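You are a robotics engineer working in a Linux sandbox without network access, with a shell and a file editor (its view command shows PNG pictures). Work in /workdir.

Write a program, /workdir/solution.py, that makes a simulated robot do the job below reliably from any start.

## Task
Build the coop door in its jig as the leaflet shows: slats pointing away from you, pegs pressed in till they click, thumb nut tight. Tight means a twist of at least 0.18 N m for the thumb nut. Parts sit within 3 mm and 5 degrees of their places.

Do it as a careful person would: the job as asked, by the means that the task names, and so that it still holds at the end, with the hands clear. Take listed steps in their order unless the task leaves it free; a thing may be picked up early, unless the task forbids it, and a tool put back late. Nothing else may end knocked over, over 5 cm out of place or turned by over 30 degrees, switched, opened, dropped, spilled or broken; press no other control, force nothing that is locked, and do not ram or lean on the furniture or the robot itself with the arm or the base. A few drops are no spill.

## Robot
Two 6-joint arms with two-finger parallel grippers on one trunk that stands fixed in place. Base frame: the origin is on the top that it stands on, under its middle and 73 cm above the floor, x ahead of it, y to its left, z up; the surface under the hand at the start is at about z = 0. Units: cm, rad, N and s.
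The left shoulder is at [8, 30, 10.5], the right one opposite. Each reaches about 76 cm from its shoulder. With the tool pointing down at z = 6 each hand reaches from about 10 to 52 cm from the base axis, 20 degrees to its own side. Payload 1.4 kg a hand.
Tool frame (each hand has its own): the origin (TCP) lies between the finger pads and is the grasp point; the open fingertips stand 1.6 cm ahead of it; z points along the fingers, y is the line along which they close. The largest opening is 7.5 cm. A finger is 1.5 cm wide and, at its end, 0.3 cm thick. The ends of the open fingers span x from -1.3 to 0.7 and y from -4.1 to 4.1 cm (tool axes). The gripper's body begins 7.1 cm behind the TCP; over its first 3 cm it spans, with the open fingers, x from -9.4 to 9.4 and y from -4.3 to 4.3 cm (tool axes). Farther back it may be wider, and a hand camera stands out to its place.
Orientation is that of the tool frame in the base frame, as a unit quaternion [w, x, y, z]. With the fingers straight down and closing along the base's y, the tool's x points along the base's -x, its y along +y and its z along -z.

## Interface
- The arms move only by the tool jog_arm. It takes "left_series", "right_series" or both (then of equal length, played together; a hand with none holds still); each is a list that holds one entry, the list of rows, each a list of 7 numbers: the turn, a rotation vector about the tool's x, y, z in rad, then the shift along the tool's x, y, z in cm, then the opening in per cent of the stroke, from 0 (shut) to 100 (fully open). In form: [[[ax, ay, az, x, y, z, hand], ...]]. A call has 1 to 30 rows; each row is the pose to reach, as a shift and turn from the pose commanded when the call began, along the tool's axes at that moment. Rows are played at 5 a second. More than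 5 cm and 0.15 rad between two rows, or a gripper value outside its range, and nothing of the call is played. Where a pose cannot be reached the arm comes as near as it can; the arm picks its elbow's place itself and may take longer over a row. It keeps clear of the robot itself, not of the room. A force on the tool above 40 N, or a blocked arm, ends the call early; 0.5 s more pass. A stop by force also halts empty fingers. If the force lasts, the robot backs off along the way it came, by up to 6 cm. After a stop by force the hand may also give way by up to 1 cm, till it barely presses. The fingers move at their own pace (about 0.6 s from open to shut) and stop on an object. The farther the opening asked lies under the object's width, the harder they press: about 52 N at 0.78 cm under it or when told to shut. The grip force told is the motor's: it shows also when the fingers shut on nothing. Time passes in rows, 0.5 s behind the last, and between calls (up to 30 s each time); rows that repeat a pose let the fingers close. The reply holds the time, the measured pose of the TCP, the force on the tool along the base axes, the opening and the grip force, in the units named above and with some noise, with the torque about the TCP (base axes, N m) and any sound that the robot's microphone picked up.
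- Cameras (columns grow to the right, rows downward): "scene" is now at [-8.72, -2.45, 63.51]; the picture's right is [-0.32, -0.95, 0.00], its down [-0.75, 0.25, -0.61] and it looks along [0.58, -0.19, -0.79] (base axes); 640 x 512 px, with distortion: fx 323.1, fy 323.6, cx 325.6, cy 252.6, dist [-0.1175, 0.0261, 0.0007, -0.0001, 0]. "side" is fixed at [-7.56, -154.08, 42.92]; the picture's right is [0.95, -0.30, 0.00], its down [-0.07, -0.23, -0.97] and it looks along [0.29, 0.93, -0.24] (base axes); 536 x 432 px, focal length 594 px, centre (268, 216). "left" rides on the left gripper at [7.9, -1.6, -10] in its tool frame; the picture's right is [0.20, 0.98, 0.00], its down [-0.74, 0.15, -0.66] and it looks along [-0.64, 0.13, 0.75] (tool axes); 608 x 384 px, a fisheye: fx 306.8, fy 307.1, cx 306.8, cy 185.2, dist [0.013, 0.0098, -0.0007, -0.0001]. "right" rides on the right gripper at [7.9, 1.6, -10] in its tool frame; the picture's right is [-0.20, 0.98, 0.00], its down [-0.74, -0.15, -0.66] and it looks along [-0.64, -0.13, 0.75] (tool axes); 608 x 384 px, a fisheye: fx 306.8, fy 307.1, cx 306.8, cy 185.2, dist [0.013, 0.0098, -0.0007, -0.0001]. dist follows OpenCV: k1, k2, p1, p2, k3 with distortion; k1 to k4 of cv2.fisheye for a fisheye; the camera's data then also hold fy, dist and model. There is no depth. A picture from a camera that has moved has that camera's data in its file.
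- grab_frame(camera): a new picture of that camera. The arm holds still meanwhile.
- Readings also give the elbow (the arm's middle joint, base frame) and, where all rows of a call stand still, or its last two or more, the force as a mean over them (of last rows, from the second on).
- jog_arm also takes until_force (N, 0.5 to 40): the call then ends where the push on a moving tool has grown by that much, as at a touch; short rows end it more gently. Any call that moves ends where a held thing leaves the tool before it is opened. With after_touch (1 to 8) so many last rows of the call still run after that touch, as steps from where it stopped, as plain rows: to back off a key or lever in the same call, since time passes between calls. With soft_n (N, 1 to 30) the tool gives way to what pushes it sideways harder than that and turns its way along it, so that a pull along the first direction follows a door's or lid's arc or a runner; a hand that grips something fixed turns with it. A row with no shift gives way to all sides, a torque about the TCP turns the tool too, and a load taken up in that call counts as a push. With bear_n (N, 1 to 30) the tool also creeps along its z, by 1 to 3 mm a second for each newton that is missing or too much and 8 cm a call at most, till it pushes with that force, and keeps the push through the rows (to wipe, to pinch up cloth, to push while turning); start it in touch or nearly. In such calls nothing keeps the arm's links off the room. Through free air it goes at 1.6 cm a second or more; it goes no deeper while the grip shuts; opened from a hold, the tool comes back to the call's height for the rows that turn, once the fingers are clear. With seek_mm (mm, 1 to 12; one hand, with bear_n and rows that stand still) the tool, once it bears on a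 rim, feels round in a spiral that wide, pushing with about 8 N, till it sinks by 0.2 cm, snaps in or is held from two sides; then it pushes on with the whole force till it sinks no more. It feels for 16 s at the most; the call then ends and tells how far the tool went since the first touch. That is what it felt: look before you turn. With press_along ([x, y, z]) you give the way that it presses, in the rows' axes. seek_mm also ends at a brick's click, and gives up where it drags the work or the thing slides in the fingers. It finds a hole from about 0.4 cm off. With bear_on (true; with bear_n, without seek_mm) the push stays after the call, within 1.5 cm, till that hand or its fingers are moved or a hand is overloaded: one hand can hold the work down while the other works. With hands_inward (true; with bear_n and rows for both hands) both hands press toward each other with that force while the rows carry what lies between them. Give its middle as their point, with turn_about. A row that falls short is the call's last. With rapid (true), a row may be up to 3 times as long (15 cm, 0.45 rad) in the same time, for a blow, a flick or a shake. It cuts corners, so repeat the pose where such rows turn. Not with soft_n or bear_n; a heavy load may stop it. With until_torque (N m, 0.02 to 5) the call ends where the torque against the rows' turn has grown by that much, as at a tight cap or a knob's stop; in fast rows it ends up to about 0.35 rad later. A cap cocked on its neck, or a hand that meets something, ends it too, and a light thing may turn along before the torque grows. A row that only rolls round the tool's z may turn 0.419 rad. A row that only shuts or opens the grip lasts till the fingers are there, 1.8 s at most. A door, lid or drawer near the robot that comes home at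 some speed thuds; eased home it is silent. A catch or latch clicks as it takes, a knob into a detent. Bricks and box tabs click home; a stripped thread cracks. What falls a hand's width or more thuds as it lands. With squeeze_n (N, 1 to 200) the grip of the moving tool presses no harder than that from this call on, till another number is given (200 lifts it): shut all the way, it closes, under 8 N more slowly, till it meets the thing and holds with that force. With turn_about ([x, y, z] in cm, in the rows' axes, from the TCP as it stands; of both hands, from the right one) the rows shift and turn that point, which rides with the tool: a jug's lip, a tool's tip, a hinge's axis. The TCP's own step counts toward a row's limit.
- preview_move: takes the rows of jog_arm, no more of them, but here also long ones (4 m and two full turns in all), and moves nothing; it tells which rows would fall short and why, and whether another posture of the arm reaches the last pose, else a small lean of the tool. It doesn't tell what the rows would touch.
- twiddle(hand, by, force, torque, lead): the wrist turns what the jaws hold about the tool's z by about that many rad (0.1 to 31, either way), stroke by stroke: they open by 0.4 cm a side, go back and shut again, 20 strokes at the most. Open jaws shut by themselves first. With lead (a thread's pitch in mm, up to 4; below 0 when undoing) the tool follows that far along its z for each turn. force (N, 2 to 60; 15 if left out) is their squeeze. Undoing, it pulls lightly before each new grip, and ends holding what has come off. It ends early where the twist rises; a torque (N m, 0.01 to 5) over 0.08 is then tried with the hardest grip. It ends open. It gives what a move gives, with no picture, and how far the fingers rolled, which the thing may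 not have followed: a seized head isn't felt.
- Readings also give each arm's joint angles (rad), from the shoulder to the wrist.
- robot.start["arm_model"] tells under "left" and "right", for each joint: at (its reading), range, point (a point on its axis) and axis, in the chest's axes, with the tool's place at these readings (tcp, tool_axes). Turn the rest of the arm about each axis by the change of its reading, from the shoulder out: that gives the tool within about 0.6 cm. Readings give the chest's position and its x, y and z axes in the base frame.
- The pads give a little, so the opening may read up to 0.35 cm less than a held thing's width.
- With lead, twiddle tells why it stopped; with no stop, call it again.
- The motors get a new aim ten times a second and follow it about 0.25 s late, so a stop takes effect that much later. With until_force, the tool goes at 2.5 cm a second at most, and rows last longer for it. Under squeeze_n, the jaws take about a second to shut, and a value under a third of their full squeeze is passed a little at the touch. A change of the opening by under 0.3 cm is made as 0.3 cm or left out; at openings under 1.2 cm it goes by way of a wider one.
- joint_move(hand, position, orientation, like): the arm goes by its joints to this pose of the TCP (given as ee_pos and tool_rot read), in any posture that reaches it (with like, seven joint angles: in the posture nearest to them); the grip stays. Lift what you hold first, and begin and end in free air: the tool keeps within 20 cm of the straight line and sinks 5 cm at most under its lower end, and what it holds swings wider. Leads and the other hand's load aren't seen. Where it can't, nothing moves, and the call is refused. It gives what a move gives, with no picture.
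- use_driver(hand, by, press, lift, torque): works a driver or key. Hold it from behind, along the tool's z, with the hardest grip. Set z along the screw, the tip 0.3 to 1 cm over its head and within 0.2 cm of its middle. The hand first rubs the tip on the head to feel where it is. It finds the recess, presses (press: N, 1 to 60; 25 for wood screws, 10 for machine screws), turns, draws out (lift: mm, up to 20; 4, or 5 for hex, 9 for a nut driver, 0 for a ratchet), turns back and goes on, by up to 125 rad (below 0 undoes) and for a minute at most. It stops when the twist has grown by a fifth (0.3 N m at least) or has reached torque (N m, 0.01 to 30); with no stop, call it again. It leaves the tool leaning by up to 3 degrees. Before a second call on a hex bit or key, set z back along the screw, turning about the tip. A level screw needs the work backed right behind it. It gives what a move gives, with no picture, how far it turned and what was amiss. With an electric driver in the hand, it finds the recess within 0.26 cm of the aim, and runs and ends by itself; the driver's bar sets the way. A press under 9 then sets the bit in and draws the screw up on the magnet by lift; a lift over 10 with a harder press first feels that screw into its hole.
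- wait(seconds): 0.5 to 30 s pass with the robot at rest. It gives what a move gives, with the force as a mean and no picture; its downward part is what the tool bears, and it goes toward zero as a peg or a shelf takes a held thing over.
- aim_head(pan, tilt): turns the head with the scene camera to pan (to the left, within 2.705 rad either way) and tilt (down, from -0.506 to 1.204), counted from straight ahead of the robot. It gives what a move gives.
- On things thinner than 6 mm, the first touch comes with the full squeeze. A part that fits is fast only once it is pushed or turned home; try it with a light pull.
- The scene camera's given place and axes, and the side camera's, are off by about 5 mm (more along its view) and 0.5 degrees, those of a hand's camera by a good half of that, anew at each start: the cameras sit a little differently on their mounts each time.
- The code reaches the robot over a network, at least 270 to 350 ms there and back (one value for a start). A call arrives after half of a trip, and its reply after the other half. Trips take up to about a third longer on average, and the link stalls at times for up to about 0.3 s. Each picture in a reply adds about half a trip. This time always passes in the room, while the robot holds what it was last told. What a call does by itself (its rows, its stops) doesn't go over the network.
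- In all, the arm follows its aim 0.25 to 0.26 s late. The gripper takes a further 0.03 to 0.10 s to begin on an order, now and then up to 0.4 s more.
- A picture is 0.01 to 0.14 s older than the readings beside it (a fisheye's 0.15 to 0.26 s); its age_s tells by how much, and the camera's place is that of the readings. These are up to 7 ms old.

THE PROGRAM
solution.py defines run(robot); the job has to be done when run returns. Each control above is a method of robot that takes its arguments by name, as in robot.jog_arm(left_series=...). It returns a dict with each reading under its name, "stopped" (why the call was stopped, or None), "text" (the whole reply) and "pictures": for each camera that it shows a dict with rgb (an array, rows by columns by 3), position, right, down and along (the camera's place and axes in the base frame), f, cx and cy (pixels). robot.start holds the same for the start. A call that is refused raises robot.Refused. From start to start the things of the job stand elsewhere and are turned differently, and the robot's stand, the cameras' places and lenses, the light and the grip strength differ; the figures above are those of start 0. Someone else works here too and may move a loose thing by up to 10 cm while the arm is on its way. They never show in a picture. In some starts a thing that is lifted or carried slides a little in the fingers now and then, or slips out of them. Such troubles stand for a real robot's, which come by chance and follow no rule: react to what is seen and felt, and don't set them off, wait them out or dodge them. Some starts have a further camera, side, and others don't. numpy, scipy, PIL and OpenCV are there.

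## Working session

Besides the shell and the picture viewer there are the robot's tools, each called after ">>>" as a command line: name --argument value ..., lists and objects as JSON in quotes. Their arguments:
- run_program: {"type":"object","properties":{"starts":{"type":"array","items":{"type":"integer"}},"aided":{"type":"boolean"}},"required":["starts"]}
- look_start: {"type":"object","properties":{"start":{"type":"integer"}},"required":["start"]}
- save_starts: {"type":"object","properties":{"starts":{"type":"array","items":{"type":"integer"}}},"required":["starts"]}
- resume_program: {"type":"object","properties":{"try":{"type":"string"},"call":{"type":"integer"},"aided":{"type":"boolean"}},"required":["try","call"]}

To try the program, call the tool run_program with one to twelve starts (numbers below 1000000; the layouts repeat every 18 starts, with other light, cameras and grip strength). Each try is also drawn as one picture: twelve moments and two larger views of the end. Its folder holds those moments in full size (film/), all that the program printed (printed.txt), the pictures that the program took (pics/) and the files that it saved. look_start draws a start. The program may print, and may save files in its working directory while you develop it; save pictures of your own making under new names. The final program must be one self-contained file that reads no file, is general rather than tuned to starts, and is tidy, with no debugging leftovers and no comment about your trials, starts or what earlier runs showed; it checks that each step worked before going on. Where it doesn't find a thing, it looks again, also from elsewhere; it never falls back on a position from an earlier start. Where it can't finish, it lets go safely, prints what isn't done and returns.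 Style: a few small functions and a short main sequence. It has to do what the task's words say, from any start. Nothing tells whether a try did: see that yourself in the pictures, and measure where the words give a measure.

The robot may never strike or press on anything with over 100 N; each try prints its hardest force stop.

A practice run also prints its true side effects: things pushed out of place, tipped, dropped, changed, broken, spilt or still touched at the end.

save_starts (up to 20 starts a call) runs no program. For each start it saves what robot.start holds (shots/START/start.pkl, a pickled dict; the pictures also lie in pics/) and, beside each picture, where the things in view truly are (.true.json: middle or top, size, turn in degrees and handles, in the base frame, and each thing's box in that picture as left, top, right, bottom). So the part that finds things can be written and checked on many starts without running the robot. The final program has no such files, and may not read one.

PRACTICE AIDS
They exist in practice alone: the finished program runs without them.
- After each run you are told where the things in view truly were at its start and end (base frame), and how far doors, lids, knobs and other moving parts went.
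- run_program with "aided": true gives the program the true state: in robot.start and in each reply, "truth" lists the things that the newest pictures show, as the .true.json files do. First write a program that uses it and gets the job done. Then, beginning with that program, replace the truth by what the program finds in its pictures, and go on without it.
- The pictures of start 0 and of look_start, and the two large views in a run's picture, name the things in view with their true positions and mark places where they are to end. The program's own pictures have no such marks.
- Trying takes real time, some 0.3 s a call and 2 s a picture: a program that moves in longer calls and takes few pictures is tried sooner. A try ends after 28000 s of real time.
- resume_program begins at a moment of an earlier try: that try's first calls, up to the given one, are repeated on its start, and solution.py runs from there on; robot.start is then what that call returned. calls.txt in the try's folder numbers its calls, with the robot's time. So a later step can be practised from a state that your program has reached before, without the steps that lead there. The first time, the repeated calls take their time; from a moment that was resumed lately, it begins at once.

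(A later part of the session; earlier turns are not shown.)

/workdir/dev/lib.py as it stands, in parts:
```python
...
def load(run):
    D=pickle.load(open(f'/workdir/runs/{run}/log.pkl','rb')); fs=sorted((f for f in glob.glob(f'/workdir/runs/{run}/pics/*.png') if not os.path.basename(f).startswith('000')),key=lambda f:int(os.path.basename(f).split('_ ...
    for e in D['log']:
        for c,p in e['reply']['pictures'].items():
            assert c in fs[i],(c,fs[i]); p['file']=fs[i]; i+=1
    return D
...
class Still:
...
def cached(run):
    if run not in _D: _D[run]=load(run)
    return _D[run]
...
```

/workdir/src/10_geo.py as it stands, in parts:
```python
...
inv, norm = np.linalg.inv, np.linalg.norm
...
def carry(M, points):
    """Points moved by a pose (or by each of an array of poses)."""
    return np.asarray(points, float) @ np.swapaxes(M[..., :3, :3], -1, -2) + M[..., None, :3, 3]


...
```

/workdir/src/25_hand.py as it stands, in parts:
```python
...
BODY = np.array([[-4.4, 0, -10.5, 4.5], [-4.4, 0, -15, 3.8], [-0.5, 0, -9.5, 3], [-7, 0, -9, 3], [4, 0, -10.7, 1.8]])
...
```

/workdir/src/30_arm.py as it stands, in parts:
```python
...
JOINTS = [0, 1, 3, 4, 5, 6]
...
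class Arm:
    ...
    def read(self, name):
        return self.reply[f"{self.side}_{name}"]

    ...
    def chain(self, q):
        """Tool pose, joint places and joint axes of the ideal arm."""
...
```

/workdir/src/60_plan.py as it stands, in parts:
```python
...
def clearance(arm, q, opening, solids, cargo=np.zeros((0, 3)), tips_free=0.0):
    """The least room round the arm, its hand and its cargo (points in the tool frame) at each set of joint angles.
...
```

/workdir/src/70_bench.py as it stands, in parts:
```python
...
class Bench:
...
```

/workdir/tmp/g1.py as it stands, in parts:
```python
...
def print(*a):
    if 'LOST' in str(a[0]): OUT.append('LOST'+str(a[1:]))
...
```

>>> run_program --starts '[18,22,28,34]' --aided true

```text
start 18: the program ran to its end; ended at 899 s after 242 calls; force stops 0; side effects: door brace is still touched; picture: runs/023_start18/film.png
truly, at the start (base frame, cm): pointed brace middle [37.0, -43.5, 0.8], turned 0.0 degrees; pointed slat middle [37.5, 4.8, 0.6], turned -86.0 degrees; pointed slat middle [34.4, 14.0, 0.6], turned -94.0 degrees; pointed slat middle [29.9, 23.9, 0.6], turned -86.0 degrees; pointed slat middle [42.9, 32.5, 0.6], turned -86.0 degrees; turn button middle [47.3, -49.6, 0.6], turned -75.0 degrees; wooden peg middle [39.4, -61.5, 0.7], turned 19.0 degrees; wooden peg middle [39.3, -52.5, 0.7], turned -15.0 degrees; wooden peg middle [16.3, -46.4, 0.7], turned 130.0 degrees; wooden peg middle [42.8, -72.2, 0.7], turned 4.0 degrees; wooden peg middle [30.2, -69.8, 0.7], turned -55.0 degrees; wooden peg middle [28.1, -38.7, 0.7], turned -8.0 degrees; wooden peg middle [22.0, -70.3, 0.7], turned 36.0 degrees; wooden peg middle [7.8, -49.1, 0.7], turned -22.0 degrees; thumb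 nut middle [46.9, -63.0, 0.8], turned 51.0 degrees; peg block middle [28.0, -57.5, 1.1], turned -90.0 degrees
truly, at the end (base frame, cm): pointed brace middle [36.8, -18.8, 6.6], turned -59.0 degrees; pointed slat middle [37.5, 4.8, 0.6], turned -86.0 degrees; pointed slat middle [34.4, 14.0, 0.6], turned -94.0 degrees; pointed slat middle [29.9, 23.9, 0.6], turned -86.0 degrees; pointed slat middle [42.9, 32.5, 0.6], turned -86.0 degrees; turn button middle [47.3, -49.6, 0.6], turned -75.0 degrees; wooden peg middle [39.4, -61.5, 0.7], turned 19.0 degrees; wooden peg middle [39.3, -52.5, 0.7], turned -15.0 degrees; wooden peg middle [16.3, -46.4, 0.7], turned 130.0 degrees; wooden peg middle [42.8, -72.2, 0.7], turned 4.0 degrees; wooden peg middle [30.2, -69.8, 0.7], turned -55.0 degrees; wooden peg middle [28.1, -38.7, 0.7], turned -8.0 degrees; wooden peg middle [22.0, -70.3, 0.7], turned 36.0 degrees; wooden peg middle [7.8, -49.1, 0.7], turned -22.0 degrees; thumb nut middle [46.9, -63.0, 0.8], turned 51.0 degrees; door frame middle [37.1, -19.1, 4.3], turned -90.0 degrees
2:0.03 3:0.14 0:0.87 1:0.06 2:0.13 3:0.19 0:0.04 1:0.21 2:0.18 3:0.65 0:0.15 1:0.11
calls 242 cpu 34

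start 22: the program ran to its end; ended at 878 s after 240 calls; force stops 0; side effects: door brace is still touched; picture: runs/023_start22/film.png
truly, at the start (base frame, cm): pointed brace middle [37.0, -43.5, 0.8], turned 0.0 degrees; pointed slat middle [36.0, 4.3, 0.6], turned 86.0 degrees; pointed slat middle [43.2, 12.7, 0.6], turned -89.0 degrees; pointed slat middle [39.4, 21.9, 0.6], turned -94.0 degrees; pointed slat middle [41.7, 34.7, 0.6], turned -68.0 degrees; turn button middle [48.2, -57.4, 0.6], turned 133.0 degrees; wooden peg middle [40.6, -59.3, 0.7], turned -46.0 degrees; wooden peg middle [61.8, -46.4, 0.7], turned 128.0 degrees; wooden peg middle [41.9, -48.0, 0.7], turned 23.0 degrees; wooden peg middle [35.4, -49.5, 0.7], turned -167.0 degrees; wooden peg middle [33.4, -40.5, 0.7], turned 176.0 degrees; wooden peg middle [8.7, -44.1, 0.7], turned -154.0 degrees; wooden peg middle [18.4, -44.2, 0.7], turned -44.0 degrees; wooden peg middle [15.9, -58.4, 0.7], turned -144.0 degrees; thumb nut middle [33.6, -73.1, 0.8], turned -134.0 degrees; peg block middle [28.0, -57.5, 1.1], turned -90.0 degrees
truly, at the end (base frame, cm): pointed brace middle [36.9, -18.5, 6.7], turned -59.0 degrees; pointed slat middle [36.0, 4.3, 0.6], turned 86.0 degrees; pointed slat middle [43.2, 12.7, 0.6], turned -89.0 degrees; pointed slat middle [39.4, 21.9, 0.6], turned -94.0 degrees; pointed slat middle [41.7, 34.7, 0.6], turned -68.0 degrees; turn button middle [48.2, -57.4, 0.6], turned 133.0 degrees; wooden peg middle [40.6, -59.3, 0.7], turned -46.0 degrees; wooden peg middle [61.8, -46.4, 0.7], turned 128.0 degrees; wooden peg middle [41.9, -48.0, 0.7], turned 23.0 degrees; wooden peg middle [35.4, -49.5, 0.7], turned -167.0 degrees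; wooden peg middle [33.5, -40.6, 0.6], turned 149.0 degrees; wooden peg middle [8.7, -44.1, 0.7], turned -154.0 degrees; wooden peg middle [18.4, -44.2, 0.7], turned -44.0 degrees; wooden peg middle [15.9, -58.4, 0.7], turned -144.0 degrees; thumb nut middle [33.6, -73.1, 0.8], turned -134.0 degrees; door frame middle [37.1, -19.1, 4.3], turned -90.0 degrees
0:0.07 1:0.26 2:0.23 3:0.26 0:0.12 1:0.09 2:0.13 3:0.23 0:0.17 1:0.21 2:0.14 3:0.27
calls 240 cpu 31

start 28: the program ran to its end; ended at 332 s after 94 calls; force stops 0; side effects: none; picture: runs/023_start28/film.png
truly, at the start (base frame, cm): pointed brace middle [38.2, -44.2, 0.8], turned 1.0 degrees; pointed slat middle [35.7, 4.7, 0.6], turned -93.0 degrees; pointed slat middle [36.4, 13.4, 0.6], turned -89.0 degrees; pointed slat middle [33.4, 22.1, 0.6], turned -91.0 degrees; pointed slat middle [47.1, 33.4, 0.6], turned 81.0 degrees; turn button middle [13.5, -41.6, 0.6], turned 147.0 degrees; wooden peg middle [39.3, -38.5, 0.7], turned 159.0 degrees; wooden peg middle [44.3, -51.7, 0.7], turned 75.0 degrees; wooden peg middle [47.3, -39.3, 0.7], turned 126.0 degrees; wooden peg middle [31.1, -68.8, 0.7], turned -147.0 degrees; wooden peg middle [19.7, -57.5, 0.7], turned 102.0 degrees; wooden peg middle [36.1, -51.7, 0.7], turned -13.0 degrees; wooden peg middle [37.2, -63.7, 0.7], turned -44.0 degrees; wooden peg middle [14.2, -56.9, 0.7], turned 64.0 degrees; thumb nut middle [25.0, -75.2, 0.8], turned 83.0 degrees; peg block middle [28.0, -57.5, 1.1], turned -90.0 degrees
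truly, at the end (base frame, cm): pointed brace middle [37.8, -42.9, 0.8], turned 4.0 degrees; pointed slat middle [35.7, 4.7, 0.6], turned -93.0 degrees; pointed slat middle [36.4, 13.4, 0.6], turned -89.0 degrees; pointed slat middle [33.4, 22.1, 0.6], turned -91.0 degrees; pointed slat middle [47.1, 33.4, 0.6], turned 81.0 degrees; turn button middle [13.5, -41.6, 0.6], turned 147.0 degrees; wooden peg middle [39.3, -38.5, 0.7], turned 159.0 degrees; wooden peg middle [44.3, -51.7, 0.7], turned 75.0 degrees; wooden peg middle [48.3, -39.2, 0.7], turned 123.0 degrees; wooden peg middle [31.1, -68.8, 0.7], turned -147.0 degrees; wooden peg middle [19.7, -57.5, 0.7], turned 102.0 degrees; wooden peg middle [36.1, -51.7, 0.7], turned -13.0 degrees; wooden peg middle [37.2, -63.7, 0.7], turned -44.0 degrees; wooden peg middle [14.2, -56.9, 0.7], turned 64.0 degrees; thumb nut middle [25.0, -75.2, 0.8], turned 83.0 degrees; door frame middle [37.0, -19.0, 4.3], turned -90.0 degrees
CRASH Lost()
calls 94 cpu 31

start 34: the program ran to its end; ended at 891 s after 241 calls; force stops 0; side effects: door brace is still touched; picture: runs/023_start34/film.png
truly, at the start (base frame, cm): pointed brace middle [44.6, -43.1, 0.8], turned -1.0 degrees; pointed slat middle [33.5, 5.8, 0.6], turned -93.0 degrees; pointed slat middle [39.2, 12.9, 0.6], turned -90.0 degrees; pointed slat middle [32.6, 21.7, 0.6], turned 96.0 degrees; pointed slat middle [36.2, 33.7, 0.6], turned 80.0 degrees; turn button middle [40.4, -53.3, 0.6], turned -37.0 degrees; wooden peg middle [19.5, -64.2, 0.7], turned -11.0 degrees; wooden peg middle [30.4, -69.2, 0.7], turned 174.0 degrees; wooden peg middle [56.4, -57.7, 0.7], turned -38.0 degrees; wooden peg middle [25.7, -42.3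, 0.7], turned 167.0 degrees; wooden peg middle [26.7, -38.7, 0.6], turned -115.0 degrees; wooden peg middle [14.3, -23.8, 0.7], turned -5.0 degrees; wooden peg middle [47.8, -71.2, 0.7], turned -115.0 degrees; wooden peg middle [49.0, -50.1, 0.7], turned -107.0 degrees; thumb nut middle [39.0, -62.2, 0.8], turned -154.0 degrees; peg block middle [28.0, -57.5, 1.1], turned -90.0 degrees
truly, at the end (base frame, cm): pointed brace middle [36.5, -18.5, 6.4], turned -58.0 degrees; pointed slat middle [33.5, 5.8, 0.6], turned -93.0 degrees; pointed slat middle [39.2, 12.9, 0.6], turned -90.0 degrees; pointed slat middle [32.6, 21.7, 0.6], turned 96.0 degrees; pointed slat middle [36.2, 33.7, 0.6], turned 80.0 degrees; turn button middle [40.4, -53.3, 0.6], turned -37.0 degrees; wooden peg middle [19.5, -64.2, 0.7], turned -11.0 degrees; wooden peg middle [30.4, -69.2, 0.7], turned 174.0 degrees; wooden peg middle [56.4, -57.7, 0.7], turned -38.0 degrees; wooden peg middle [25.7, -42.3, 0.7], turned 167.0 degrees; wooden peg middle [26.7, -38.7, 0.6], turned -115.0 degrees; wooden peg middle [14.3, -23.8, 0.7], turned -5.0 degrees; wooden peg middle [47.8, -71.2, 0.7], turned -115.0 degrees; wooden peg middle [49.0, -50.1, 0.7], turned -107.0 degrees; thumb nut middle [39.0, -62.2, 0.8], turned -154.0 degrees; door frame middle [37.1, -19.1, 4.3], turned -90.0 degrees
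1:0.10 2:0.10 3:0.12 0:0.17 1:0.13 2:0.23 3:0.27 0:0.21 1:0.19 2:0.08 3:0.21 0:0.11
calls 241 cpu 30
```

```bash
cd /workdir && tail -22 runs/023_start28/out.txt | cut -c1-220; grep -A8 "TRY 4 \|TRY 11 " runs/023_start18/out.txt | cut -c1-170
```

```text
  File "solution.py", line 1518, in run
    try: _run(r)
         ~~~~^^^
  File "solution.py", line 1482, in run
    bring(bench, slanted(-1, 2.5, 7, -2), False)
    ~~~~~^^^^^^^^^^^^^^^^^^^^^^^^^^^^^^^^^^^^^^^
  File "solution.py", line 1131, in bring
    bench.travel(held.arm, held.tool_for(goal), carry(held.pose, skin(held.kind)), settle)
    ~~~~~~~~~~~~^^^^^^^^^^^^^^^^^^^^^^^^^^^^^^^^^^^^^^^^^^^^^^^^^^^^^^^^^^^^^^^^^^^^^^^^^^
  File "solution.py", line 934, in travel
    self.go(arm, end, cargo, settle)
    ~~~~~~~^^^^^^^^^^^^^^^^^^^^^^^^^
  File "solution.py", line 923, in go
    if arm.follow(route(arm, end, self.solids(), cargo), settle=settle):
       ~~~~~~~~~~^^^^^^^^^^^^^^^^^^^^^^^^^^^^^^^^^^^^^^^^^^^^^^^^^^^^^^
  File "solution.py", line 387, in follow
    if not self.play(rows + (self.shake(rows[-1]) if settle else rows[-1:])):
           ~~~~~~~~~^^^^^^^^^^^^^^^^^^^^^^^^^^^^^^^^^^^^^^^^^^^^^^^^^^^^^^^^
  File "solution.py", line 363, in play
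    raise Lost
<run_path>.Lost

[117] TRY 4 (6, 1.3, -1.5) [-0.05 -0.11 -0.06 -0.22]
[120]    glide [-0.73  0.72  0.15] [-0.43  2.51  0.26] F [-1.9, 1.4, -1.1] [0.08, 0.09, 0.07] 3.12
[122]    glide [0.01 1.1  0.06] [ 1.95  2.58 -2.82] F [-0.4, 2.1, -2.6] [0.22, 0.08, -0.39] 3.12
[123]    glide [-0.35  0.85  0.05] [ 0.94  2.73 -0.79] F [-3.9, 1.0, -0.4] [0.19, 0.03, -0.12] 3.12
[124]    glide [-0.22 -0.08  0.87] [0.04 0.3  1.17] F [-2.2, -0.4, 22.5] [-0.36, 0.21, 0.1] 3.12
[125]    glide [ 0.02 -0.03  0.03] [0.29 0.21 0.21] F [-3.9, -2.8, -1.3] [0.01, 0.01, 0.04] 3.12
[129]    glide [ 0.09 -0.22 -0.19] [-0.09 -0.75 -0.36] F [-2.0, -0.2, -3.7] [-0.05, -0.06, -0.02] 3.15
[129] TRY 5 (0, 1.3, -1.5) [-0.17  0.15  0.1  -0.13]
[133]    glide [-0.82  0.5   0.04] [-0.77  2.17  0.11] F [-5.3, 1.5, -1.7] [-0.01, 0.04, -0.06] 3.15
--
[204] TRY 11 (10, 1.0, 0.0) [-0.22  0.16  0.11 -0.62]
[207]    glide [-0.68  0.55  0.06] [-0.42  1.79  0.11] F [-7.3, 0.2, -3.0] [0.08, 0.04, -0.07] 3.12
[209]    glide [-0.19  0.89  0.02] [ 1.2   2.07 -2.12] F [-3.5, 0.7, 0.3] [0.18, 0.11, -0.37] 3.12
[210]    glide [-0.4   0.79  0.02] [ 0.62  2.2  -0.64] F [-1.1, 0.7, -0.3] [0.23, 0.12, -0.12] 3.12
[211]    glide [-0.22 -0.12  0.65] [-0.18 -0.43  0.99] F [-3.1, -1.9, 19.5] [-0.16, 0.15, 0.07] 3.12
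[212]    glide [ 0.06 -0.08 -0.04] [ 0.07 -0.41  0.4 ] F [-5.1, -2.1, -1.3] [-0.08, -0.07, 0.04] 3.12
[216]    glide [ 0.03 -0.18 -0.07] [-0.18 -0.61  0.45] F [-0.6, -0.5, -2.9] [-0.06, -0.05, 0.05] 3.12
[216] TRY 12 (6, 1.3, -1.5) [-0.02  0.14 -0.    0.2 ]
[219]    glide [-1.04  0.55  0.07] [-1.19  2.49  0.02] F [-4.7, 1.8, -1.4] [0.05, -0.01, -0.03] 3.12
```

```bash
cd /workdir && python3 - <<'E'
import pickle,glob,re
for f in sorted(glob.glob('/workdir/runs/0[12]*/log.pkl')):
    try: D=pickle.load(open(f,'rb'))
    except Exception: continue
    L=D['log']; n=0
    for i,e in enumerate(L):
        s=str(e['reply'].get('stopped'))
        if 'left the' in s:
            side='right' if 'right_series' in e['args'] else 'left'
            prev=[x['reply'] for x in L[:i] if side+'_ee_pos' in x['reply']]
            j=len(prev)-1
            while j>0 and abs(prev[j-1][side+'_gripper_width']-prev[-1][side+'_gripper_width'])<0.15: j-=1
            print(f.split('/')[-2],i+1,side,'w',prev[-1][side+'_gripper_width'],'gripped at',prev[j][side+'_ee_pos'],'dt %.1f'%(e['reply']['t']-prev[j]['t']),'calls',len(prev)-j,'now',e['reply'][side+'_ee_pos'],e['reply'].get('heard'))
E
grep -c "take" runs/022*/out.txt
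```

```text
012_start16 86 right w 3.12 gripped at [44.54, -43.06, 1.95] dt 2.4 calls 1 now [44.55, -43.1, 5.17] None
018_start7 2157 right w 1.88 gripped at [13.76, -43.15, 2.08] dt 1.9 calls 1 now [13.99, -43.26, 5.43] None
022_start20 89 right w 3.12 gripped at [46.44, -43.84, 2.36] dt 6.2 calls 2 now [39.19, -34.48, 15.6] thud
022_start22 858 right w 2.64 gripped at [37.0, -33.05, 8.88] dt 85.8 calls 19 now [38.92, -33.21, 8.62] None
022_start24 802 right w 2.51 gripped at [37.19, -33.01, 8.75] dt 68.8 calls 15 now [38.91, -33.06, 8.58] None
022_start25 157 right w 4.75 gripped at [36.41, 14.36, 3.21] dt 3.8 calls 2 now [36.47, 14.32, 6.96] None
022_start25 805 right w 2.36 gripped at [37.46, -33.6, 8.8] dt 15.8 calls 4 now [38.2, -34.26, 8.71] None
022_start26 215 right w 4.71 gripped at [19.51, 7.51, 2.35] dt 4.6 calls 2 now [23.11, 5.4, 9.46] None
022_start35 767 right w 2.43 gripped at [37.51, -33.03, 8.73] dt 20.5 calls 5 now [38.65, -33.8, 8.67] None
023_start28 94 right w 3.13 gripped at [38.38, -45.45, 2.93] dt 5.2 calls 2 now [38.79, -37.84, 15.65] thud
runs/022_start18/out.txt:11
runs/022_start20/out.txt:19
runs/022_start21/out.txt:13
runs/022_start22/out.txt:35
runs/022_start24/out.txt:29
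runs/022_start25/out.txt:29
runs/022_start26/out.txt:26
runs/022_start28/out.txt:9
runs/022_start29/out.txt:15
runs/022_start32/out.txt:20
runs/022_start34/out.txt:16
runs/022_start35/out.txt:30
```

```bash
cd /workdir && grep -h "strip" runs/022_start22/out.txt | cut -c1-80 | tail -20 | tr '\n' ';'; echo; cat > tmp/k4.py <<'E'
exec(open('/workdir/dev/lib.py').read())
D=cached('022_start21'); b=Bench(Still(D['start'])); arm=b.right
rows=[]
for f in sorted(glob.glob('runs/02[23]*/log.pkl')):
    for e in pickle.load(open(f,'rb'))['log']:
        r=e['reply']
        if 'right_series' in e['args']: rows.append([*np.array(r['right_joint angles'])[JOINTS],'reach' in r['text']])
R=np.array(rows); q=R[:,:6]; bad=R[:,6]>0
M,places,axes=arm.chain(q)
def rel(p): return np.c_[norm(p[:,:2]-arm.base[:2],axis=1),p[:,2]]
c=clearance(arm,q,3,b.fixed,tips_free=9)
print('base',arm.base, arm.points)
idx=np.r_[np.nonzero(bad)[0][[0,3,5,8,11,12,15,-1]],-1,np.nonzero(~bad)[0][np.argsort(-q[~bad,2])[:14]]]
for i in idx: print(bad[i],q[i],'clear %.2f'%c[i],rel(places[i,3:]).ravel(),rel(carry(M[i],BODY[:,:3])).ravel())
E
OMP_NUM_THREADS=1 python3 tmp/k4.py
```

```text
[840] strip 85 87.4 0.31 2.64 snap;[841] strip 80 82.7 0.35 2.64 snap;[842] strip 75 77.9 0.34 2.64 snap;[843] strip 70 72.7 0.39 2.66 snap;[844] strip 65 67.5 0.26 2.68 snap;[845] strip 60 61.9 0.3 2.66 snap;[846] strip 55 55.9 0.04 2.62 snap;[847] strip 50 50.5 0.01 2.55 snap;[848] strip 45 45.8 -0.01 2.49 snap;[849] strip 40 42.7 0.33 2.49 snap;[850] strip 35 38.3 0.45 2.49 snap;[851] strip 30 33.6 0.52 2.51 snap;[852] strip 25 28.9 0.61 2.51 snap;[853] strip 20 24.0 0.61 2.53 snap;[854] strip 15 19.0 0.56 2.57 snap;[855] strip 10 13.7 0.53 2.6 snap;[856] strip 5 8.4 0.49 2.64 snap;[857] strip 0 3.1 0.42 2.64 snap;
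base [  6.01 -29.99   6.4 ] [[  6.01 -29.99   6.4 ]
 [  7.04 -31.7   10.49]
 [  7.36 -32.23  36.89]
 [ 20.37 -53.84  37.03]
 [ 22.36 -57.16  29.59]
 [ 20.28 -53.76  26.1 ]]
True [-1.2  -0.66  2.66  0.64  0.99 -0.8 ] clear 2.84 [10.63 26.69 17.67 22.13 15.77 17.63] [17.04 15.74 14.9  19.03 15.55 12.34 19.28 16.41 13.22 10.15]
True [-1.21 -0.64  2.65  0.64  0.98 -0.82] clear 3.13 [10.88 26.69 17.86 22.04 15.9  17.59] [17.14 15.69 15.05 18.98 15.69 12.3  19.34 16.37 13.44 10.11]
True [-1.41 -0.69  2.68  0.52  1.18 -0.53] clear 1.65 [ 9.99 26.34 17.54 22.69 16.32 17.73] [17.83 15.79 15.24 19.15 15.97 12.45 20.43 16.4  12.78 10.35]
True [-1.4  -0.68  2.68  0.51  1.18 -0.53] clear 1.82 [10.16 26.31 17.71 22.66 16.5  17.7 ] [18.   15.76 15.41 19.12 16.15 12.42 20.6  16.37 12.96 10.32]
True [-1.75 -0.39  2.39  1.11  1.6   0.99] clear 3.50 [16.66 30.25 20.84 22.98 17.   19.33] [17.09 16.74 16.94 21.23 15.28 15.58 18.72 15.34 14.2  16.59]
True [-0.88 -0.62  2.67  0.54  1.05 -0.78] clear 3.50 [11.06 25.95 18.3  21.72 16.63 17.05] [17.97 15.13 15.69 18.45 16.57 11.77 20.22 15.77 14.25  9.63]
True [-0.86 -0.62  2.68  0.53  1.06 -0.76] clear 3.50 [11.09 25.79 18.35 21.6  16.72 16.89] [18.07 14.96 15.76 18.3  16.61 11.62 20.35 15.59 14.22  9.51]
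True [ 1.55 -0.14  1.93  1.26  2.28  1.6 ] clear 3.41 [23.45 37.18 28.09 30.19 24.52 27.13] [24.92 25.17 24.3  28.58 25.09 21.91 25.43 25.7  25.5  19.93]
False [0.31 0.26 1.69 1.19 1.71 1.22] clear 3.50 [33.76 32.48 37.74 25.1  33.8  21.59] [33.82 19.02 33.8  23.47 32.59 17.5  34.88 17.89 31.72 18.08]
False [-1.17 -0.52  2.76  0.13  1.7   0.08] clear 2.36 [11.81 22.82 19.77 20.2  19.34 14.94] [21.13 13.07 18.03 16.3  19.02  9.64 24.02 13.81 14.98  7.37]
False [-1.17 -0.52  2.76  0.14  1.7   0.08] clear 2.42 [11.8  22.89 19.75 20.22 19.3  14.97] [21.07 13.09 17.99 16.34 18.95  9.67 23.97 13.81 14.9   7.42]
False [-1.17 -0.52  2.76  0.14  1.7   0.08] clear 2.42 [11.8  22.89 19.75 20.22 19.3  14.97] [21.07 13.09 17.99 16.34 18.95  9.67 23.97 13.81 14.9   7.42]
False [-1.17 -0.52  2.76  0.18  1.69  0.07] clear 2.48 [11.75 22.93 19.62 20.02 19.   14.77] [20.72 12.85 17.74 16.19 18.49  9.49 23.64 13.47 14.36  7.37]
False [-1.17 -0.53  2.76  0.18  1.69  0.07] clear 2.53 [11.76 22.98 19.63 20.08 19.02 14.84] [20.74 12.91 17.75 16.25 18.51  9.56 23.66 13.54 14.38  7.43]
False [-0.7  -0.49  2.73  0.25  1.19 -0.45] clear 2.53 [12.48 23.31 20.11 19.83 19.01 14.83] [20.55 12.91 17.9  16.23 18.62  9.54 23.2  13.56 15.19  7.39]
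False [-0.69 -0.49  2.73  0.25  1.19 -0.45] clear 2.57 [12.59 23.35 20.21 19.86 19.11 14.86] [20.65 12.94 18.   16.27 18.71  9.57 23.29 13.59 15.28  7.43]
False [-0.7  -0.36  2.69  0.03  1.58 -0.04] clear 2.32 [14.61 22.74 22.63 20.3  22.33 15.01] [24.16 13.17 20.98 16.35 22.11  9.71 27.06 13.94 18.08  7.38]
False [-0.7  -0.36  2.69  0.03  1.58 -0.04] clear 2.35 [14.58 22.77 22.61 20.34 22.32 15.05] [24.16 13.21 20.97 16.39 22.11  9.75 27.05 13.99 18.09  7.42]
False [-0.69 -0.37  2.68  0.07  1.57 -0.04] clear 2.52 [14.6  22.93 22.54 20.25 22.09 14.97] [23.87 13.08 20.78 16.36 21.72  9.68 26.79 13.77 17.62  7.47]
False [-0.89 -0.62  2.68  0.54  1.05 -0.78] clear 3.50 [11.08 25.89 18.31 21.64 16.63 16.97] [17.97 15.05 15.69 18.37 16.56 11.69 20.22 15.69 14.23  9.56]
False [-1.42 -0.7   2.66  0.53  1.16 -0.54] clear 1.94 [ 9.9  27.   17.55 23.57 16.47 18.59] [18.03 16.7  15.35 19.97 16.31 13.3  20.59 17.4  13.21 11.08]
False [-1.41 -0.7   2.66  0.52  1.17 -0.53] clear 2.00 [10.   26.96 17.66 23.54 16.6  18.55] [18.17 16.66 15.48 19.93 16.42 13.26 20.74 17.35 13.3  11.05]
False [-1.4  -0.7   2.66  0.52  1.17 -0.53] clear 1.90 [10.   26.96 17.64 23.5  16.55 18.51] [18.11 16.62 15.43 19.9  16.34 13.23 20.68 17.3  13.21 11.03]
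```

```bash
cd /workdir && sed -n '/STEP thumb nut/,$p' runs/022_start26/out.txt | cut -c1-170 | head -60
```

```text
[603] STEP thumb nut
[609]    take thumb nut [ 38.07 -39.26   0.  ] 6 off [ 0.08 -0.11  0.08] width 2.48
[613]    hold thumb nut shown 0.48 agreed 0.80 [-0.    0.   -0.    0.05  0.12 -0.09]
[616]    glide [-0.28 -0.01  0.43] [ 0.03  0.04 -0.08] F [-3.2, 0.2, 8.9] [-0.02, -0.07, -0.01] 2.48
[617]    glide [ 0.05 -0.02  0.  ] [-0.36  0.21 -0.08] F [-5.4, -0.3, -2.5] [-0.03, -0.04, 0.06] 2.48
[619]    glide [-0.21 -0.03  0.45] [ 0.23 -0.04 -0.19] F [-3.8, 1.3, 7.1] [0.02, -0.07, 0.01] 2.48
[620]    glide [0.15 0.06 0.01] [-0.36  0.21  0.04] F [-5.3, 0.5, -2.2] [0.01, -0.05, 0.01] 2.48
[622]    glide [-0.33 -0.01  0.45] [ 0.19 -0.15 -0.08] F [3.4, -0.1, 10.9] [-0.01, -0.05, 0.0] 2.48
[623]    glide [ 0.08 -0.05  0.05] [-0.46  0.25 -0.08] F [-5.7, 1.4, -2.4] [0.01, -0.02, 0.03] 2.48
[626]    glide [-0.22  0.05  0.42] [ 0.09 -0.11 -0.08] F [-0.9, 0.6, 10.8] [0.04, -0.08, -0.01] 2.48
[627]    glide [ 0.1   0.   -0.09] [-0.21  0.02 -0.08] F [-4.4, 0.8, -2.6] [0.03, -0.04, 0.0] 2.48
[630]    glide [-0.22 -0.    0.46] [-0.01 -0.06  0.04] F [-4.4, 0.8, 7.4] [-0.02, -0.1, 0.01] 2.48
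[631]    glide [ 0.09 -0.02 -0.02] [-0.36  0.22  0.04] F [-4.2, -0.1, -2.6] [-0.01, -0.09, -0.03] 2.48
[634]    glide [-0.29  0.02  0.41] [ 0.13 -0.01  0.15] F [-2.1, -0.4, 10.4] [0.03, -0.07, -0.01] 2.48
[635]    glide [ 0.03 -0.    0.04] [0.02 0.29 0.15] F [-3.9, -0.5, -2.7] [0.02, -0.05, 0.02] 2.48
[637]    glide [-0.15 -0.01  0.47] [0.14 0.   0.15] F [-4.4, -0.8, 4.5] [0.01, -0.06, -0.03] 2.46
[638]    glide [ 0.21 -0.03 -0.11] [-0.46  0.26  0.15] F [-4.4, 0.8, -2.8] [0.03, -0.06, 0.03] 2.46
[640]    glide [-0.18  0.11  0.45] [-0.01 -0.06  0.04] F [2.9, 0.0, 9.5] [0.03, -0.05, 0.02] 2.46
[641]    glide [ 0.15  0.06 -0.  ] [-0.41  0.11 -0.08] F [-4.2, 0.7, -2.5] [-0.02, -0.02, 0.02] 2.46
[644]    glide [-0.3   0.    0.44] [ 0.05 -0.2  -0.19] F [1.6, -0.3, 10.9] [-0.03, -0.06, -0.01] 2.46
[645]    glide [ 0.14  0.03 -0.02] [-0.5   0.16 -0.08] F [-5.4, 0.3, -2.3] [0.02, -0.06, 0.01] 2.46
[647]    glide [-0.24 -0.04  0.43] [ 0.13 -0.   -0.3 ] F [-4.0, 0.4, 7.2] [-0.01, -0.04, 0.07] 2.46
[648]    glide [ 0.19 -0.14  0.02] [-0.32  0.31 -0.42] F [-6.3, 1.1, -1.8] [-0.02, -0.04, -0.01] 2.46
[651]    glide [-0.28 -0.04  0.43] [ 0.18  0.1  -0.19] F [-3.2, 0.9, 7.1] [-0.01, -0.05, 0.02] 2.46
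[652]    glide [ 0.15 -0.05  0.01] [-0.32  0.31 -0.08] F [-4.3, 0.0, -2.4] [-0.02, -0.01, 0.05] 2.46
[654]    glide [-0.18  0.04  0.42] [ 0.08 -0.12  0.04] F [-3.9, 1.0, 8.1] [0.03, -0.05, 0.01] 2.46
[655]    glide [ 0.15 -0.08 -0.07] [-0.27  0.15 -0.19] F [-3.6, 1.0, -2.8] [0.04, -0.07, -0.02] 2.46
[657]    glide [-0.28 -0.    0.43] [ 0.2  -0.13 -0.08] F [3.0, 0.6, 13.6] [-0.01, -0.09, 0.02] 2.46
[658]    glide [ 0.09 -0.07 -0.11] [-0.3   0.08 -0.08] F [-6.1, 0.3, -1.2] [-0.02, -0.05, -0.03] 2.46
[661]    glide [-0.25 -0.01  0.45] [ 0.33 -0.09 -0.19] F [-4.4, -0.2, 4.4] [0.05, -0.08, -0.03] 2.46
[662]    glide [ 0.23 -0.03  0.02] [-0.32  0.31 -0.08] F [-0.8, -0.2, 0.7] [0.01, -0.05, -0.04] 2.46
[665]    glide [-0.25 -0.11  0.42] [ 0.03  0.04 -0.08] F [0.8, 1.9, 10.3] [0.01, -0.06, -0.05] 2.46
[666]    glide [ 0.1  -0.06 -0.02] [-0.26  0.17  0.04] F [-3.0, -0.4, -2.1] [-0.02, -0.07, -0.02] 2.46
[669]    glide [-0.15  0.05 -0.  ] [ 0.19 -0.15  0.15] F [2.7, -0.9, 0.3] [0.02, 0.01, 0.01] 2.46
[670]    glide [-0.08  0.08  0.08] [ 0.14 -0.    0.15] F [6.0, -0.1, 5.4] [0.03, 0.21, -0.05] 2.46
[671]    stroke [-0.14  0.   -0.04] [3.1, -2.8, 2.6] [0.24, -0.15, 0.09] 2.46
[676]    stroke [-0.12  0.05  0.01] [2.3, 0.0, 0.7] [0.02, -0.56, 0.1] 2.51
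[682]    stroke [-0.1   0.08  0.08] [-1.3, -0.2, -0.2] [0.0, -0.37, 0.06] 2.48
[687]    stroke [-0.06  0.19 -0.07] [3.0, -0.9, 0.5] [0.09, -0.52, 0.14] 2.48
[693]    stroke [-0.06  0.14 -0.05] [2.2, 0.1, -0.2] [0.18, -0.06, 0.05] 2.48
[698]    stroke [-0.07  0.19 -0.1 ] [3.0, -0.6, 0.0] [0.09, -0.55, 0.12] 2.48
[704]    stroke [-0.07  0.07  0.02] [3.8, -1.3, -0.9] [-0.01, -0.52, 0.08] 2.48
[710]    stroke [-0.07  0.1  -0.06] [3.2, 0.8, -0.3] [-0.16, -0.51, 0.1] 2.48
[716]    stroke [-0.11  0.18 -0.04] [2.6, -0.8, 2.0] [0.06, -0.48, 0.09] 2.46
[721]    stroke [-0.09  0.15 -0.08] [3.4, 0.5, 1.0] [-0.05, -0.53, 0.09] 2.46
[727]    stroke [-0.12  0.14 -0.01] [2.4, 0.0, 0.3] [-0.03, -0.53, 0.05] 2.46
[732]    stroke [-0.1   0.16 -0.  ] [3.4, -0.5, 1.5] [-0.02, -0.46, 0.08] 2.46
[739] TROUBLE thumb nut the thumb nut isn't on its stud
```

```bash
cd /workdir && python3 - <<'E'
import pickle
D=pickle.load(open('/workdir/runs/022_start26/log.pkl','rb'))
for i in range(726,742):
    e=D['log'][i]; r=e['reply']
    print(i+1,e['name'],{k:v for k,v in e['args'].items() if 'series' not in k},r.get('stopped'),r.get('right_ee_pos'),r.get('right_gripper_width'),r.get('right_ft_torque'),r.get('right_joint angles',[0])[-1])
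E
for s in 22 24 25 35; do echo == $s; sed -n '/STEP thumb nut/,$p' runs/022_start$s/out.txt | grep -c stroke;  sed -n '/STEP thumb nut/,$p' runs/022_start$s/out.txt | grep -c glide; sed -n '/STEP turn button/,/STEP thumb/p' runs/022_start$s/out.txt | grep -c glide; grep -E "tight|strip|stopped" runs/022_start$s/out.txt | sed 's/\[[^]]*,[^]]*\]//; s/snap//; s/^\[[0-9]*\] *//' | cut -c1-60 | tr '\n' ';' | cut -c1-1300; echo; done
```

```text
727 jog_arm {'until_torque': 0.12} None [37.14, -33.22, 9.04] 2.46 [-0.03, -0.53, 0.05] 1.325
728 jog_arm {} None [37.14, -33.27, 9.0] 3.77 [0.07, -0.02, 0.03] 1.344
729 jog_arm {} None [36.86, -33.42, 8.97] 3.77 [0.03, 0.09, -0.06] -1.499
730 jog_arm {} None [37.14, -33.33, 9.11] 3.77 [-0.01, -0.01, -0.01] -1.508
731 jog_arm {} None [37.01, -33.32, 9.16] 2.46 [0.15, 0.12, 0.0] -1.508
732 jog_arm {'until_torque': 0.12} None [37.16, -33.2, 9.05] 2.46 [-0.02, -0.46, 0.08] 1.328
733 jog_arm {} None [37.2, -33.27, 9.04] 3.77 [0.05, -0.01, 0.05] 1.337
734 jog_arm {} None [36.91, -33.36, 8.99] 3.77 [-0.01, 0.05, -0.03] -1.497
735 jog_arm {} None [36.93, -33.37, 8.96] 3.77 [-0.02, 0.01, 0.0] -1.51
736 jog_arm {} None [37.14, -33.29, 9.23] 3.77 [0.02, 0.0, -0.02] -1.508
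737 jog_arm {} None [37.05, -33.35, 9.25] 0.0 [0.03, 0.04, -0.01] -1.508
738 jog_arm {} None [37.05, -33.34, 9.26] 3.8 [-0.01, 0.0, 0.0] -1.508
739 jog_arm {} None [37.07, -33.18, 12.55] 3.8 [-0.01, -0.02, -0.02] -1.508
740 jog_arm {} None [15.77, -65.91, 35.69] 3.8 [0.07, 0.09, -0.05] -0.016
== 22
12
16
3
[584] jog_arm stopped: stopped in row 3 (right hand): the fo;[822] jog_arm stopped: stopped in row 18 (right hand): the t;tight -19.8 -17.6 -0.05  2.49 ;tight -22.3 -18.7 0.12  2.49 ;tight -24.8 -21.3 0.14  2.49 ;tight -27.3 -23.5 0.16  2.49 ;tight -29.8 -25.8 0.14  2.49 ;tight -32.3 -28.2 0.23  2.49 ;tight -34.8 -30.7 0.24  2.49 ;tight -37.3 -32.9 0.32  2.49 ;strip 85 87.4 0.31 2.64 ;strip 80 82.7 0.35 2.64 ;strip 75 77.9 0.34 2.64 ;strip 70 72.7 0.39 2.66 ;strip 65 67.5 0.26 2.68 ;strip 60 61.9 0.3 2.66 ;strip 55 55.9 0.04 2.62 ;strip 50 50.5 0.01 2.55 ;strip 45 45.8 -0.01 2.49 ;strip 40 42.7 0.33 2.49 ;strip 35 38.3 0.45 2.49 ;strip 30 33.6 0.52 2.51 ;strip 25 28.9 0.61 2.51 ;strip 20 24.0 0.61 2.53 ;strip 15 19.0 0.56 2.57 ;strip 10 13.7 0.53 2.6 ;strip 5 8.4 0.49 2.64 ;strip 0 3.1 0.42 2.64 ;[858] jog_arm stopped: stopped in row 5 (right hand): the he;

== 24
12
18
7
[347] jog_arm stopped: stopped in row 3 (right hand): the fo;[760] jog_arm stopped: stopped in row 15 (right hand): the t;tight -3.3 -1.4 -0.03  2.49 ;tight -5.8 -3.2 0.14  2.49 ;tight -8.3 -5.5 0.11  2.49 ;tight -10.8 -8.1 0.11  2.49 ;tight -13.3 -10.3 0.13  2.49 ;tight -15.8 -12.7 0.20  2.49 ;tight -18.3 -15.1 0.20  2.49 ;tight -20.8 -17.3 0.23  2.49 ;tight -23.3 -19.7 0.27  2.49 ;tight -25.8 -22.2 0.24  2.49 ;tight -28.3 -24.5 0.23  2.49 ;tight -30.8 -26.9 0.31  2.49 ;tight -33.3 -29.2 0.33  2.49 ;strip 85 87.2 0.36 2.66 ;strip 80 82.2 0.29 2.68 ;strip 75 76.8 0.25 2.66 ;strip 70 71.2 0.15 2.62 ;strip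 65 64.9 -0.07 2.55 ;strip 60 60.9 0.11 2.49 ;strip 55 57.8 0.36 2.49 ;strip 50 53.3 0.48 2.49 ;strip 45 48.4 0.47 2.49 ;strip 40 43.7 0.51 2.51 ;strip 35 39.0 0.57 2.51 ;strip 30 34.2 0.64 2.53 ;strip 25 28.8 0.57 2.55 ;strip 20 23.7 0.56 2.6 ;strip 15 18.3 0.49 2.62 ;strip 10 12.9 0.44 2.64 ;strip 5 5.3 -0.05 2.57 ;strip 0 0.7 0.05 2.51 ;[802] jog_arm stopped: stopped in row 14 (right hand): the h;

== 25
12
6
7
[157] jog_arm stopped: stopped in row 1 (right hand): the he;[755] jog_arm stopped: stopped in row 16 (right hand): the t;tight -4.3 -2.4 -0.05  2.51 ;tight -6.8 -3.9 0.07  2.51 ;tight -9.3 -6.0 0.11  2.51 ;tight -11.8 -8.5 0.13  2.51 ;tight -14.3 -10.9 0.17  2.51 ;tight -16.8 -13.1 0.17  2.51 ;tight -19.3 -15.3 0.19  2.51 ;tight -21.8 -17.9 0.22  2.51 ;tight -24.3 -20.4 0.28  2.51 ;tight -26.8 -22.7 0.25  2.51 ;tight -29.3 -24.8 0.33  2.51 ;strip 85 86.9 0.3 2.7 ;strip 80 82.1 0.31 2.7 ;strip 75 77.9 0.47 2.7 ;strip 70 73.1 0.46 2.7 ;strip 65 68.3 0.43 2.7 ;strip 60 63.4 0.53 2.7 ;strip 55 58.4 0.58 2.7 ;strip 50 52.7 0.42 2.62 ;strip 45 47.5 0.37 2.55 ;strip 40 42.4 0.39 2.51 ;strip 35 38.5 0.51 2.51 ;strip 30 34.2 0.64 2.51 ;strip 25 29.7 0.75 2.51 ;strip 20 24.6 0.77 2.51 ;strip 15 20.1 0.79 2.55 ;strip 10 15.4 0.81 2.55 ;strip 5 10.5 0.87 2.55 ;strip 0 5.4 0.88 2.58 ;strip -5 0.6 0.85 2.58 ;strip -10 -4.9 0.79 2.62 ;strip -15 -9.7 0.82 2.62 ;strip -20 -14.9 0.76 2.62 ;strip -25 -20.1 0.74 2.66 ;strip -30 -27.5 0.42 2.55 ;strip -35 -32.1 0.45 2.47 ;strip -40 -36.8 0.49 2.43 ;strip -45 -41.4 0.49 2.39 ;strip -50 -46.1 0.58 2.36 ;[805] jog_arm stopped: stopped in row 4 (right hand): the he;

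== 35
12
16
3
[726] jog_arm stopped: stopped in row 15 (right hand): the t;tight -2.6 -0.8 -0.05  2.51 ;tight -5.1 -2.1 0.07  2.51 ;tight -7.6 -4.5 0.17  2.51 ;tight -10.1 -6.9 0.11  2.51 ;tight -12.6 -9.1 0.27  2.51 ;tight -15.1 -11.4 0.19  2.51 ;tight -17.6 -13.8 0.27  2.51 ;tight -20.1 -16.2 0.23  2.51 ;tight -22.6 -18.7 0.32  2.51 ;strip 85 87.2 0.29 2.66 ;strip 80 81.0 0.07 2.58 ;strip 75 75.4 -0.03 2.51 ;strip 70 71.8 0.25 2.47 ;strip 65 67.8 0.37 2.47 ;strip 60 63.3 0.44 2.47 ;strip 55 58.1 0.38 2.47 ;strip 50 53.6 0.46 2.51 ;strip 45 48.6 0.49 2.51 ;strip 40 43.9 0.51 2.51 ;strip 35 39.1 0.57 2.51 ;strip 30 34.2 0.71 2.51 ;strip 25 29.6 0.67 2.55 ;strip 20 24.2 0.6 2.58 ;strip 15 19.0 0.55 2.58 ;strip 10 13.8 0.6 2.62 ;strip 5 8.5 0.51 2.66 ;strip 0 0.9 0.12 2.58 ;strip -5 -3.5 0.18 2.51 ;strip -10 -7.9 0.31 2.47 ;strip -15 -12.2 0.36 2.43 ;strip -20 -16.8 0.4 2.43 ;[767] jog_arm stopped: stopped in row 4 (right hand): the he;
Traceback (most recent call last):
  File "<stdin>", line 4, in <module>
IndexError: list index out of range
```

```bash
cd /workdir && cat > tmp/k4.py <<'E'
exec(open('/workdir/dev/lib.py').read())
D=cached('022_start21'); b=Bench(Still(D['start'])); arm=b.right
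rows=[]
for f in sorted(glob.glob('runs/0[12]*/log.pkl')):
    try: L=pickle.load(open(f,'rb'))['log']
    except Exception: continue
    for e in L:
        r=e['reply']
        if 'right_series' in e['args']: rows.append([*np.array(r['right_joint angles'])[JOINTS],"meet the robot" in r['text']])
R=np.array(rows); q=R[:,:6]; bad=R[:,6]>0
M,places,axes=arm.chain(q)
cam=carry(M,[arm.mount[:3,3]])[:,0]
def seg(p,a,b_):
    t=np.clip(((p-a)*(b_-a)).sum(1)/((b_-a)**2).sum(1),0,1); return norm(p-a-t[:,None]*(b_-a),axis=1)
F={'cam-upper':seg(cam,places[:,1],places[:,2]),'cam-base':seg(cam,places[:,0]*[1,1,0],places[:,0]*[1,1,0]+[0,0,10.5]),
   'elbow-axis':norm(places[:,2,:2],axis=1),'wrist-upper':seg(places[:,3],places[:,1],places[:,2]),'j2':q[:,1],
   'body-upper':seg(carry(M,[[0,0,-9]])[:,0],places[:,1],places[:,2]),'body-base':seg(carry(M,[[4,0,-9]])[:,0],places[:,0]*[1,1,0],places[:,0]*[1,1,0]+[0,0,10.5])}
for k,v in F.items():
    print(k,'bad',np.round(v[bad],1)); print('     ok',np.round(np.unique(np.round(v[~bad],1))[:25],1))
print(q[bad][:6])
E
OMP_NUM_THREADS=1 python3 tmp/k4.py
```

```text
Traceback (most recent call last):
  File "/workdir/tmp/k4.py", line 9, in <module>
    if 'right_series' in e['args']: rows.append([*np.array(r['right_joint angles'])[JOINTS],"meet the robot" in r['text']])
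                                                           ~^^^^^^^^^^^^^^^^^^^^^^
KeyError: 'right_joint angles'
```

```bash
cd /workdir && sed -i "s/if 'right_series' in e\['args'\]: rows/if 'right_series' in e['args'] and 'right_joint angles' in r: rows/" tmp/k4.py && OMP_NUM_THREADS=1 python3 tmp/k4.py
```

```text
cam-upper bad [10.8  9.5  9.6  9.8  9.8  9.6  8.6  8.5  8.6  8.8  8.6  8.5 15.6 10.7 10.5 10.7 10.7 10.8 10.5 10.5 10.7 10.5 10.5 10.5 10.5 26.6]
     ok [ 7.3  7.4  8.   8.1  8.2  8.3  8.4  8.5  8.8  8.9  9.   9.1  9.2  9.3  9.4  9.5  9.6  9.7  9.8  9.9 10.  10.1 10.2 10.3 10.4]
cam-base bad [14.  10.7 10.9 11.1 11.  10.9  9.9  9.9  9.9 10.1  9.9  9.9 16.9 11.9 11.6 11.8 11.8 11.9 11.6 11.6 11.8 11.6 11.6 11.6 11.7 28.7]
     ok [ 8.4  8.6  9.4  9.5  9.7  9.8  9.9 10.  10.1 10.4 10.5 10.7 10.8 10.9 11.  11.1 11.2 11.3 11.4 11.5 11.6 11.7 11.8 11.9 12. ]
elbow-axis bad [34.6 16.8 17.  17.2 17.1 16.9 15.8 15.6 15.7 16.  15.6 15.6 23.2 19.8 19.9 20.  20.  20.1 19.9 19.9 20.1 19.9 20.  20.  19.8 32.3]
     ok [13.3 13.5 13.6 15.5 15.6 15.7 15.8 16.  16.3 16.4 16.5 16.6 16.7 16.8 16.9 17.  17.1 17.2 17.3 17.4 17.5 17.6 17.7 17.8 17.9]
wrist-upper bad [22.2 16.7 16.9 16.8 16.8 16.7 16.3 16.2 16.2 16.3 16.2 16.2 21.1 16.4 16.4 16.2 16.3 16.3 16.3 16.4 16.3 16.3 16.4 16.3 16.3 25. ]
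     ok [14.6 14.7 15.3 15.4 15.5 15.7 15.8 16.1 16.2 16.4 16.5 16.6 16.7 16.8 16.9 17.  17.1 17.2 17.3 17.4 17.5 17.6 17.9 18.  18.1]
j2 bad [-0.2 -0.7 -0.6 -0.6 -0.6 -0.7 -0.7 -0.7 -0.7 -0.7 -0.7 -0.7 -0.4 -0.6 -0.6 -0.6 -0.6 -0.6 -0.6 -0.6 -0.6 -0.6 -0.6 -0.6 -0.6 -0.1]
     ok [-0.7 -0.6 -0.5 -0.4 -0.3 -0.2 -0.1 -0.   0.1  0.2  0.3  0.4  0.5  0.6  0.7  0.8  0.9  1.   1.1  1.2]
body-upper bad [13.3 13.6 13.7 13.8 13.7 13.7 14.  14.  14.  14.2 13.9 14.  13.9 14.6 14.5 14.6 14.6 14.7 14.5 14.5 14.7 14.5 14.5 14.6 14.5 24.5]
     ok [10.4 11.  11.1 11.2 11.6 11.7 11.8 12.  12.1 12.2 12.4 12.5 12.6 12.7 12.8 12.9 13.  13.1 13.2 13.3 13.4 13.5 13.6 13.7 13.8]
body-base bad [14.5 13.8 14.  14.1 14.  13.9 13.6 13.6 13.6 13.8 13.6 13.6 14.9 14.9 14.7 14.9 14.9 15.  14.7 14.7 14.9 14.8 14.8 14.8 14.7 26.8]
     ok [10.8 10.9 11.  11.4 11.5 11.7 12.4 12.7 12.9 13.1 13.2 13.3 13.4 13.5 13.6 13.7 13.8 13.9 14.  14.1 14.2 14.3 14.4 14.6 14.7]
[[ 1.33 -0.24  2.31  1.3   1.71 -0.74]
 [-1.2  -0.66  2.66  0.64  0.99 -0.8 ]
 [-1.19 -0.65  2.65  0.64  0.99 -0.8 ]
 [-1.2  -0.64  2.65  0.63  0.98 -0.82]
 [-1.21 -0.64  2.65  0.64  0.98 -0.82]
 [-1.2  -0.65  2.66  0.64  0.99 -0.81]]
```

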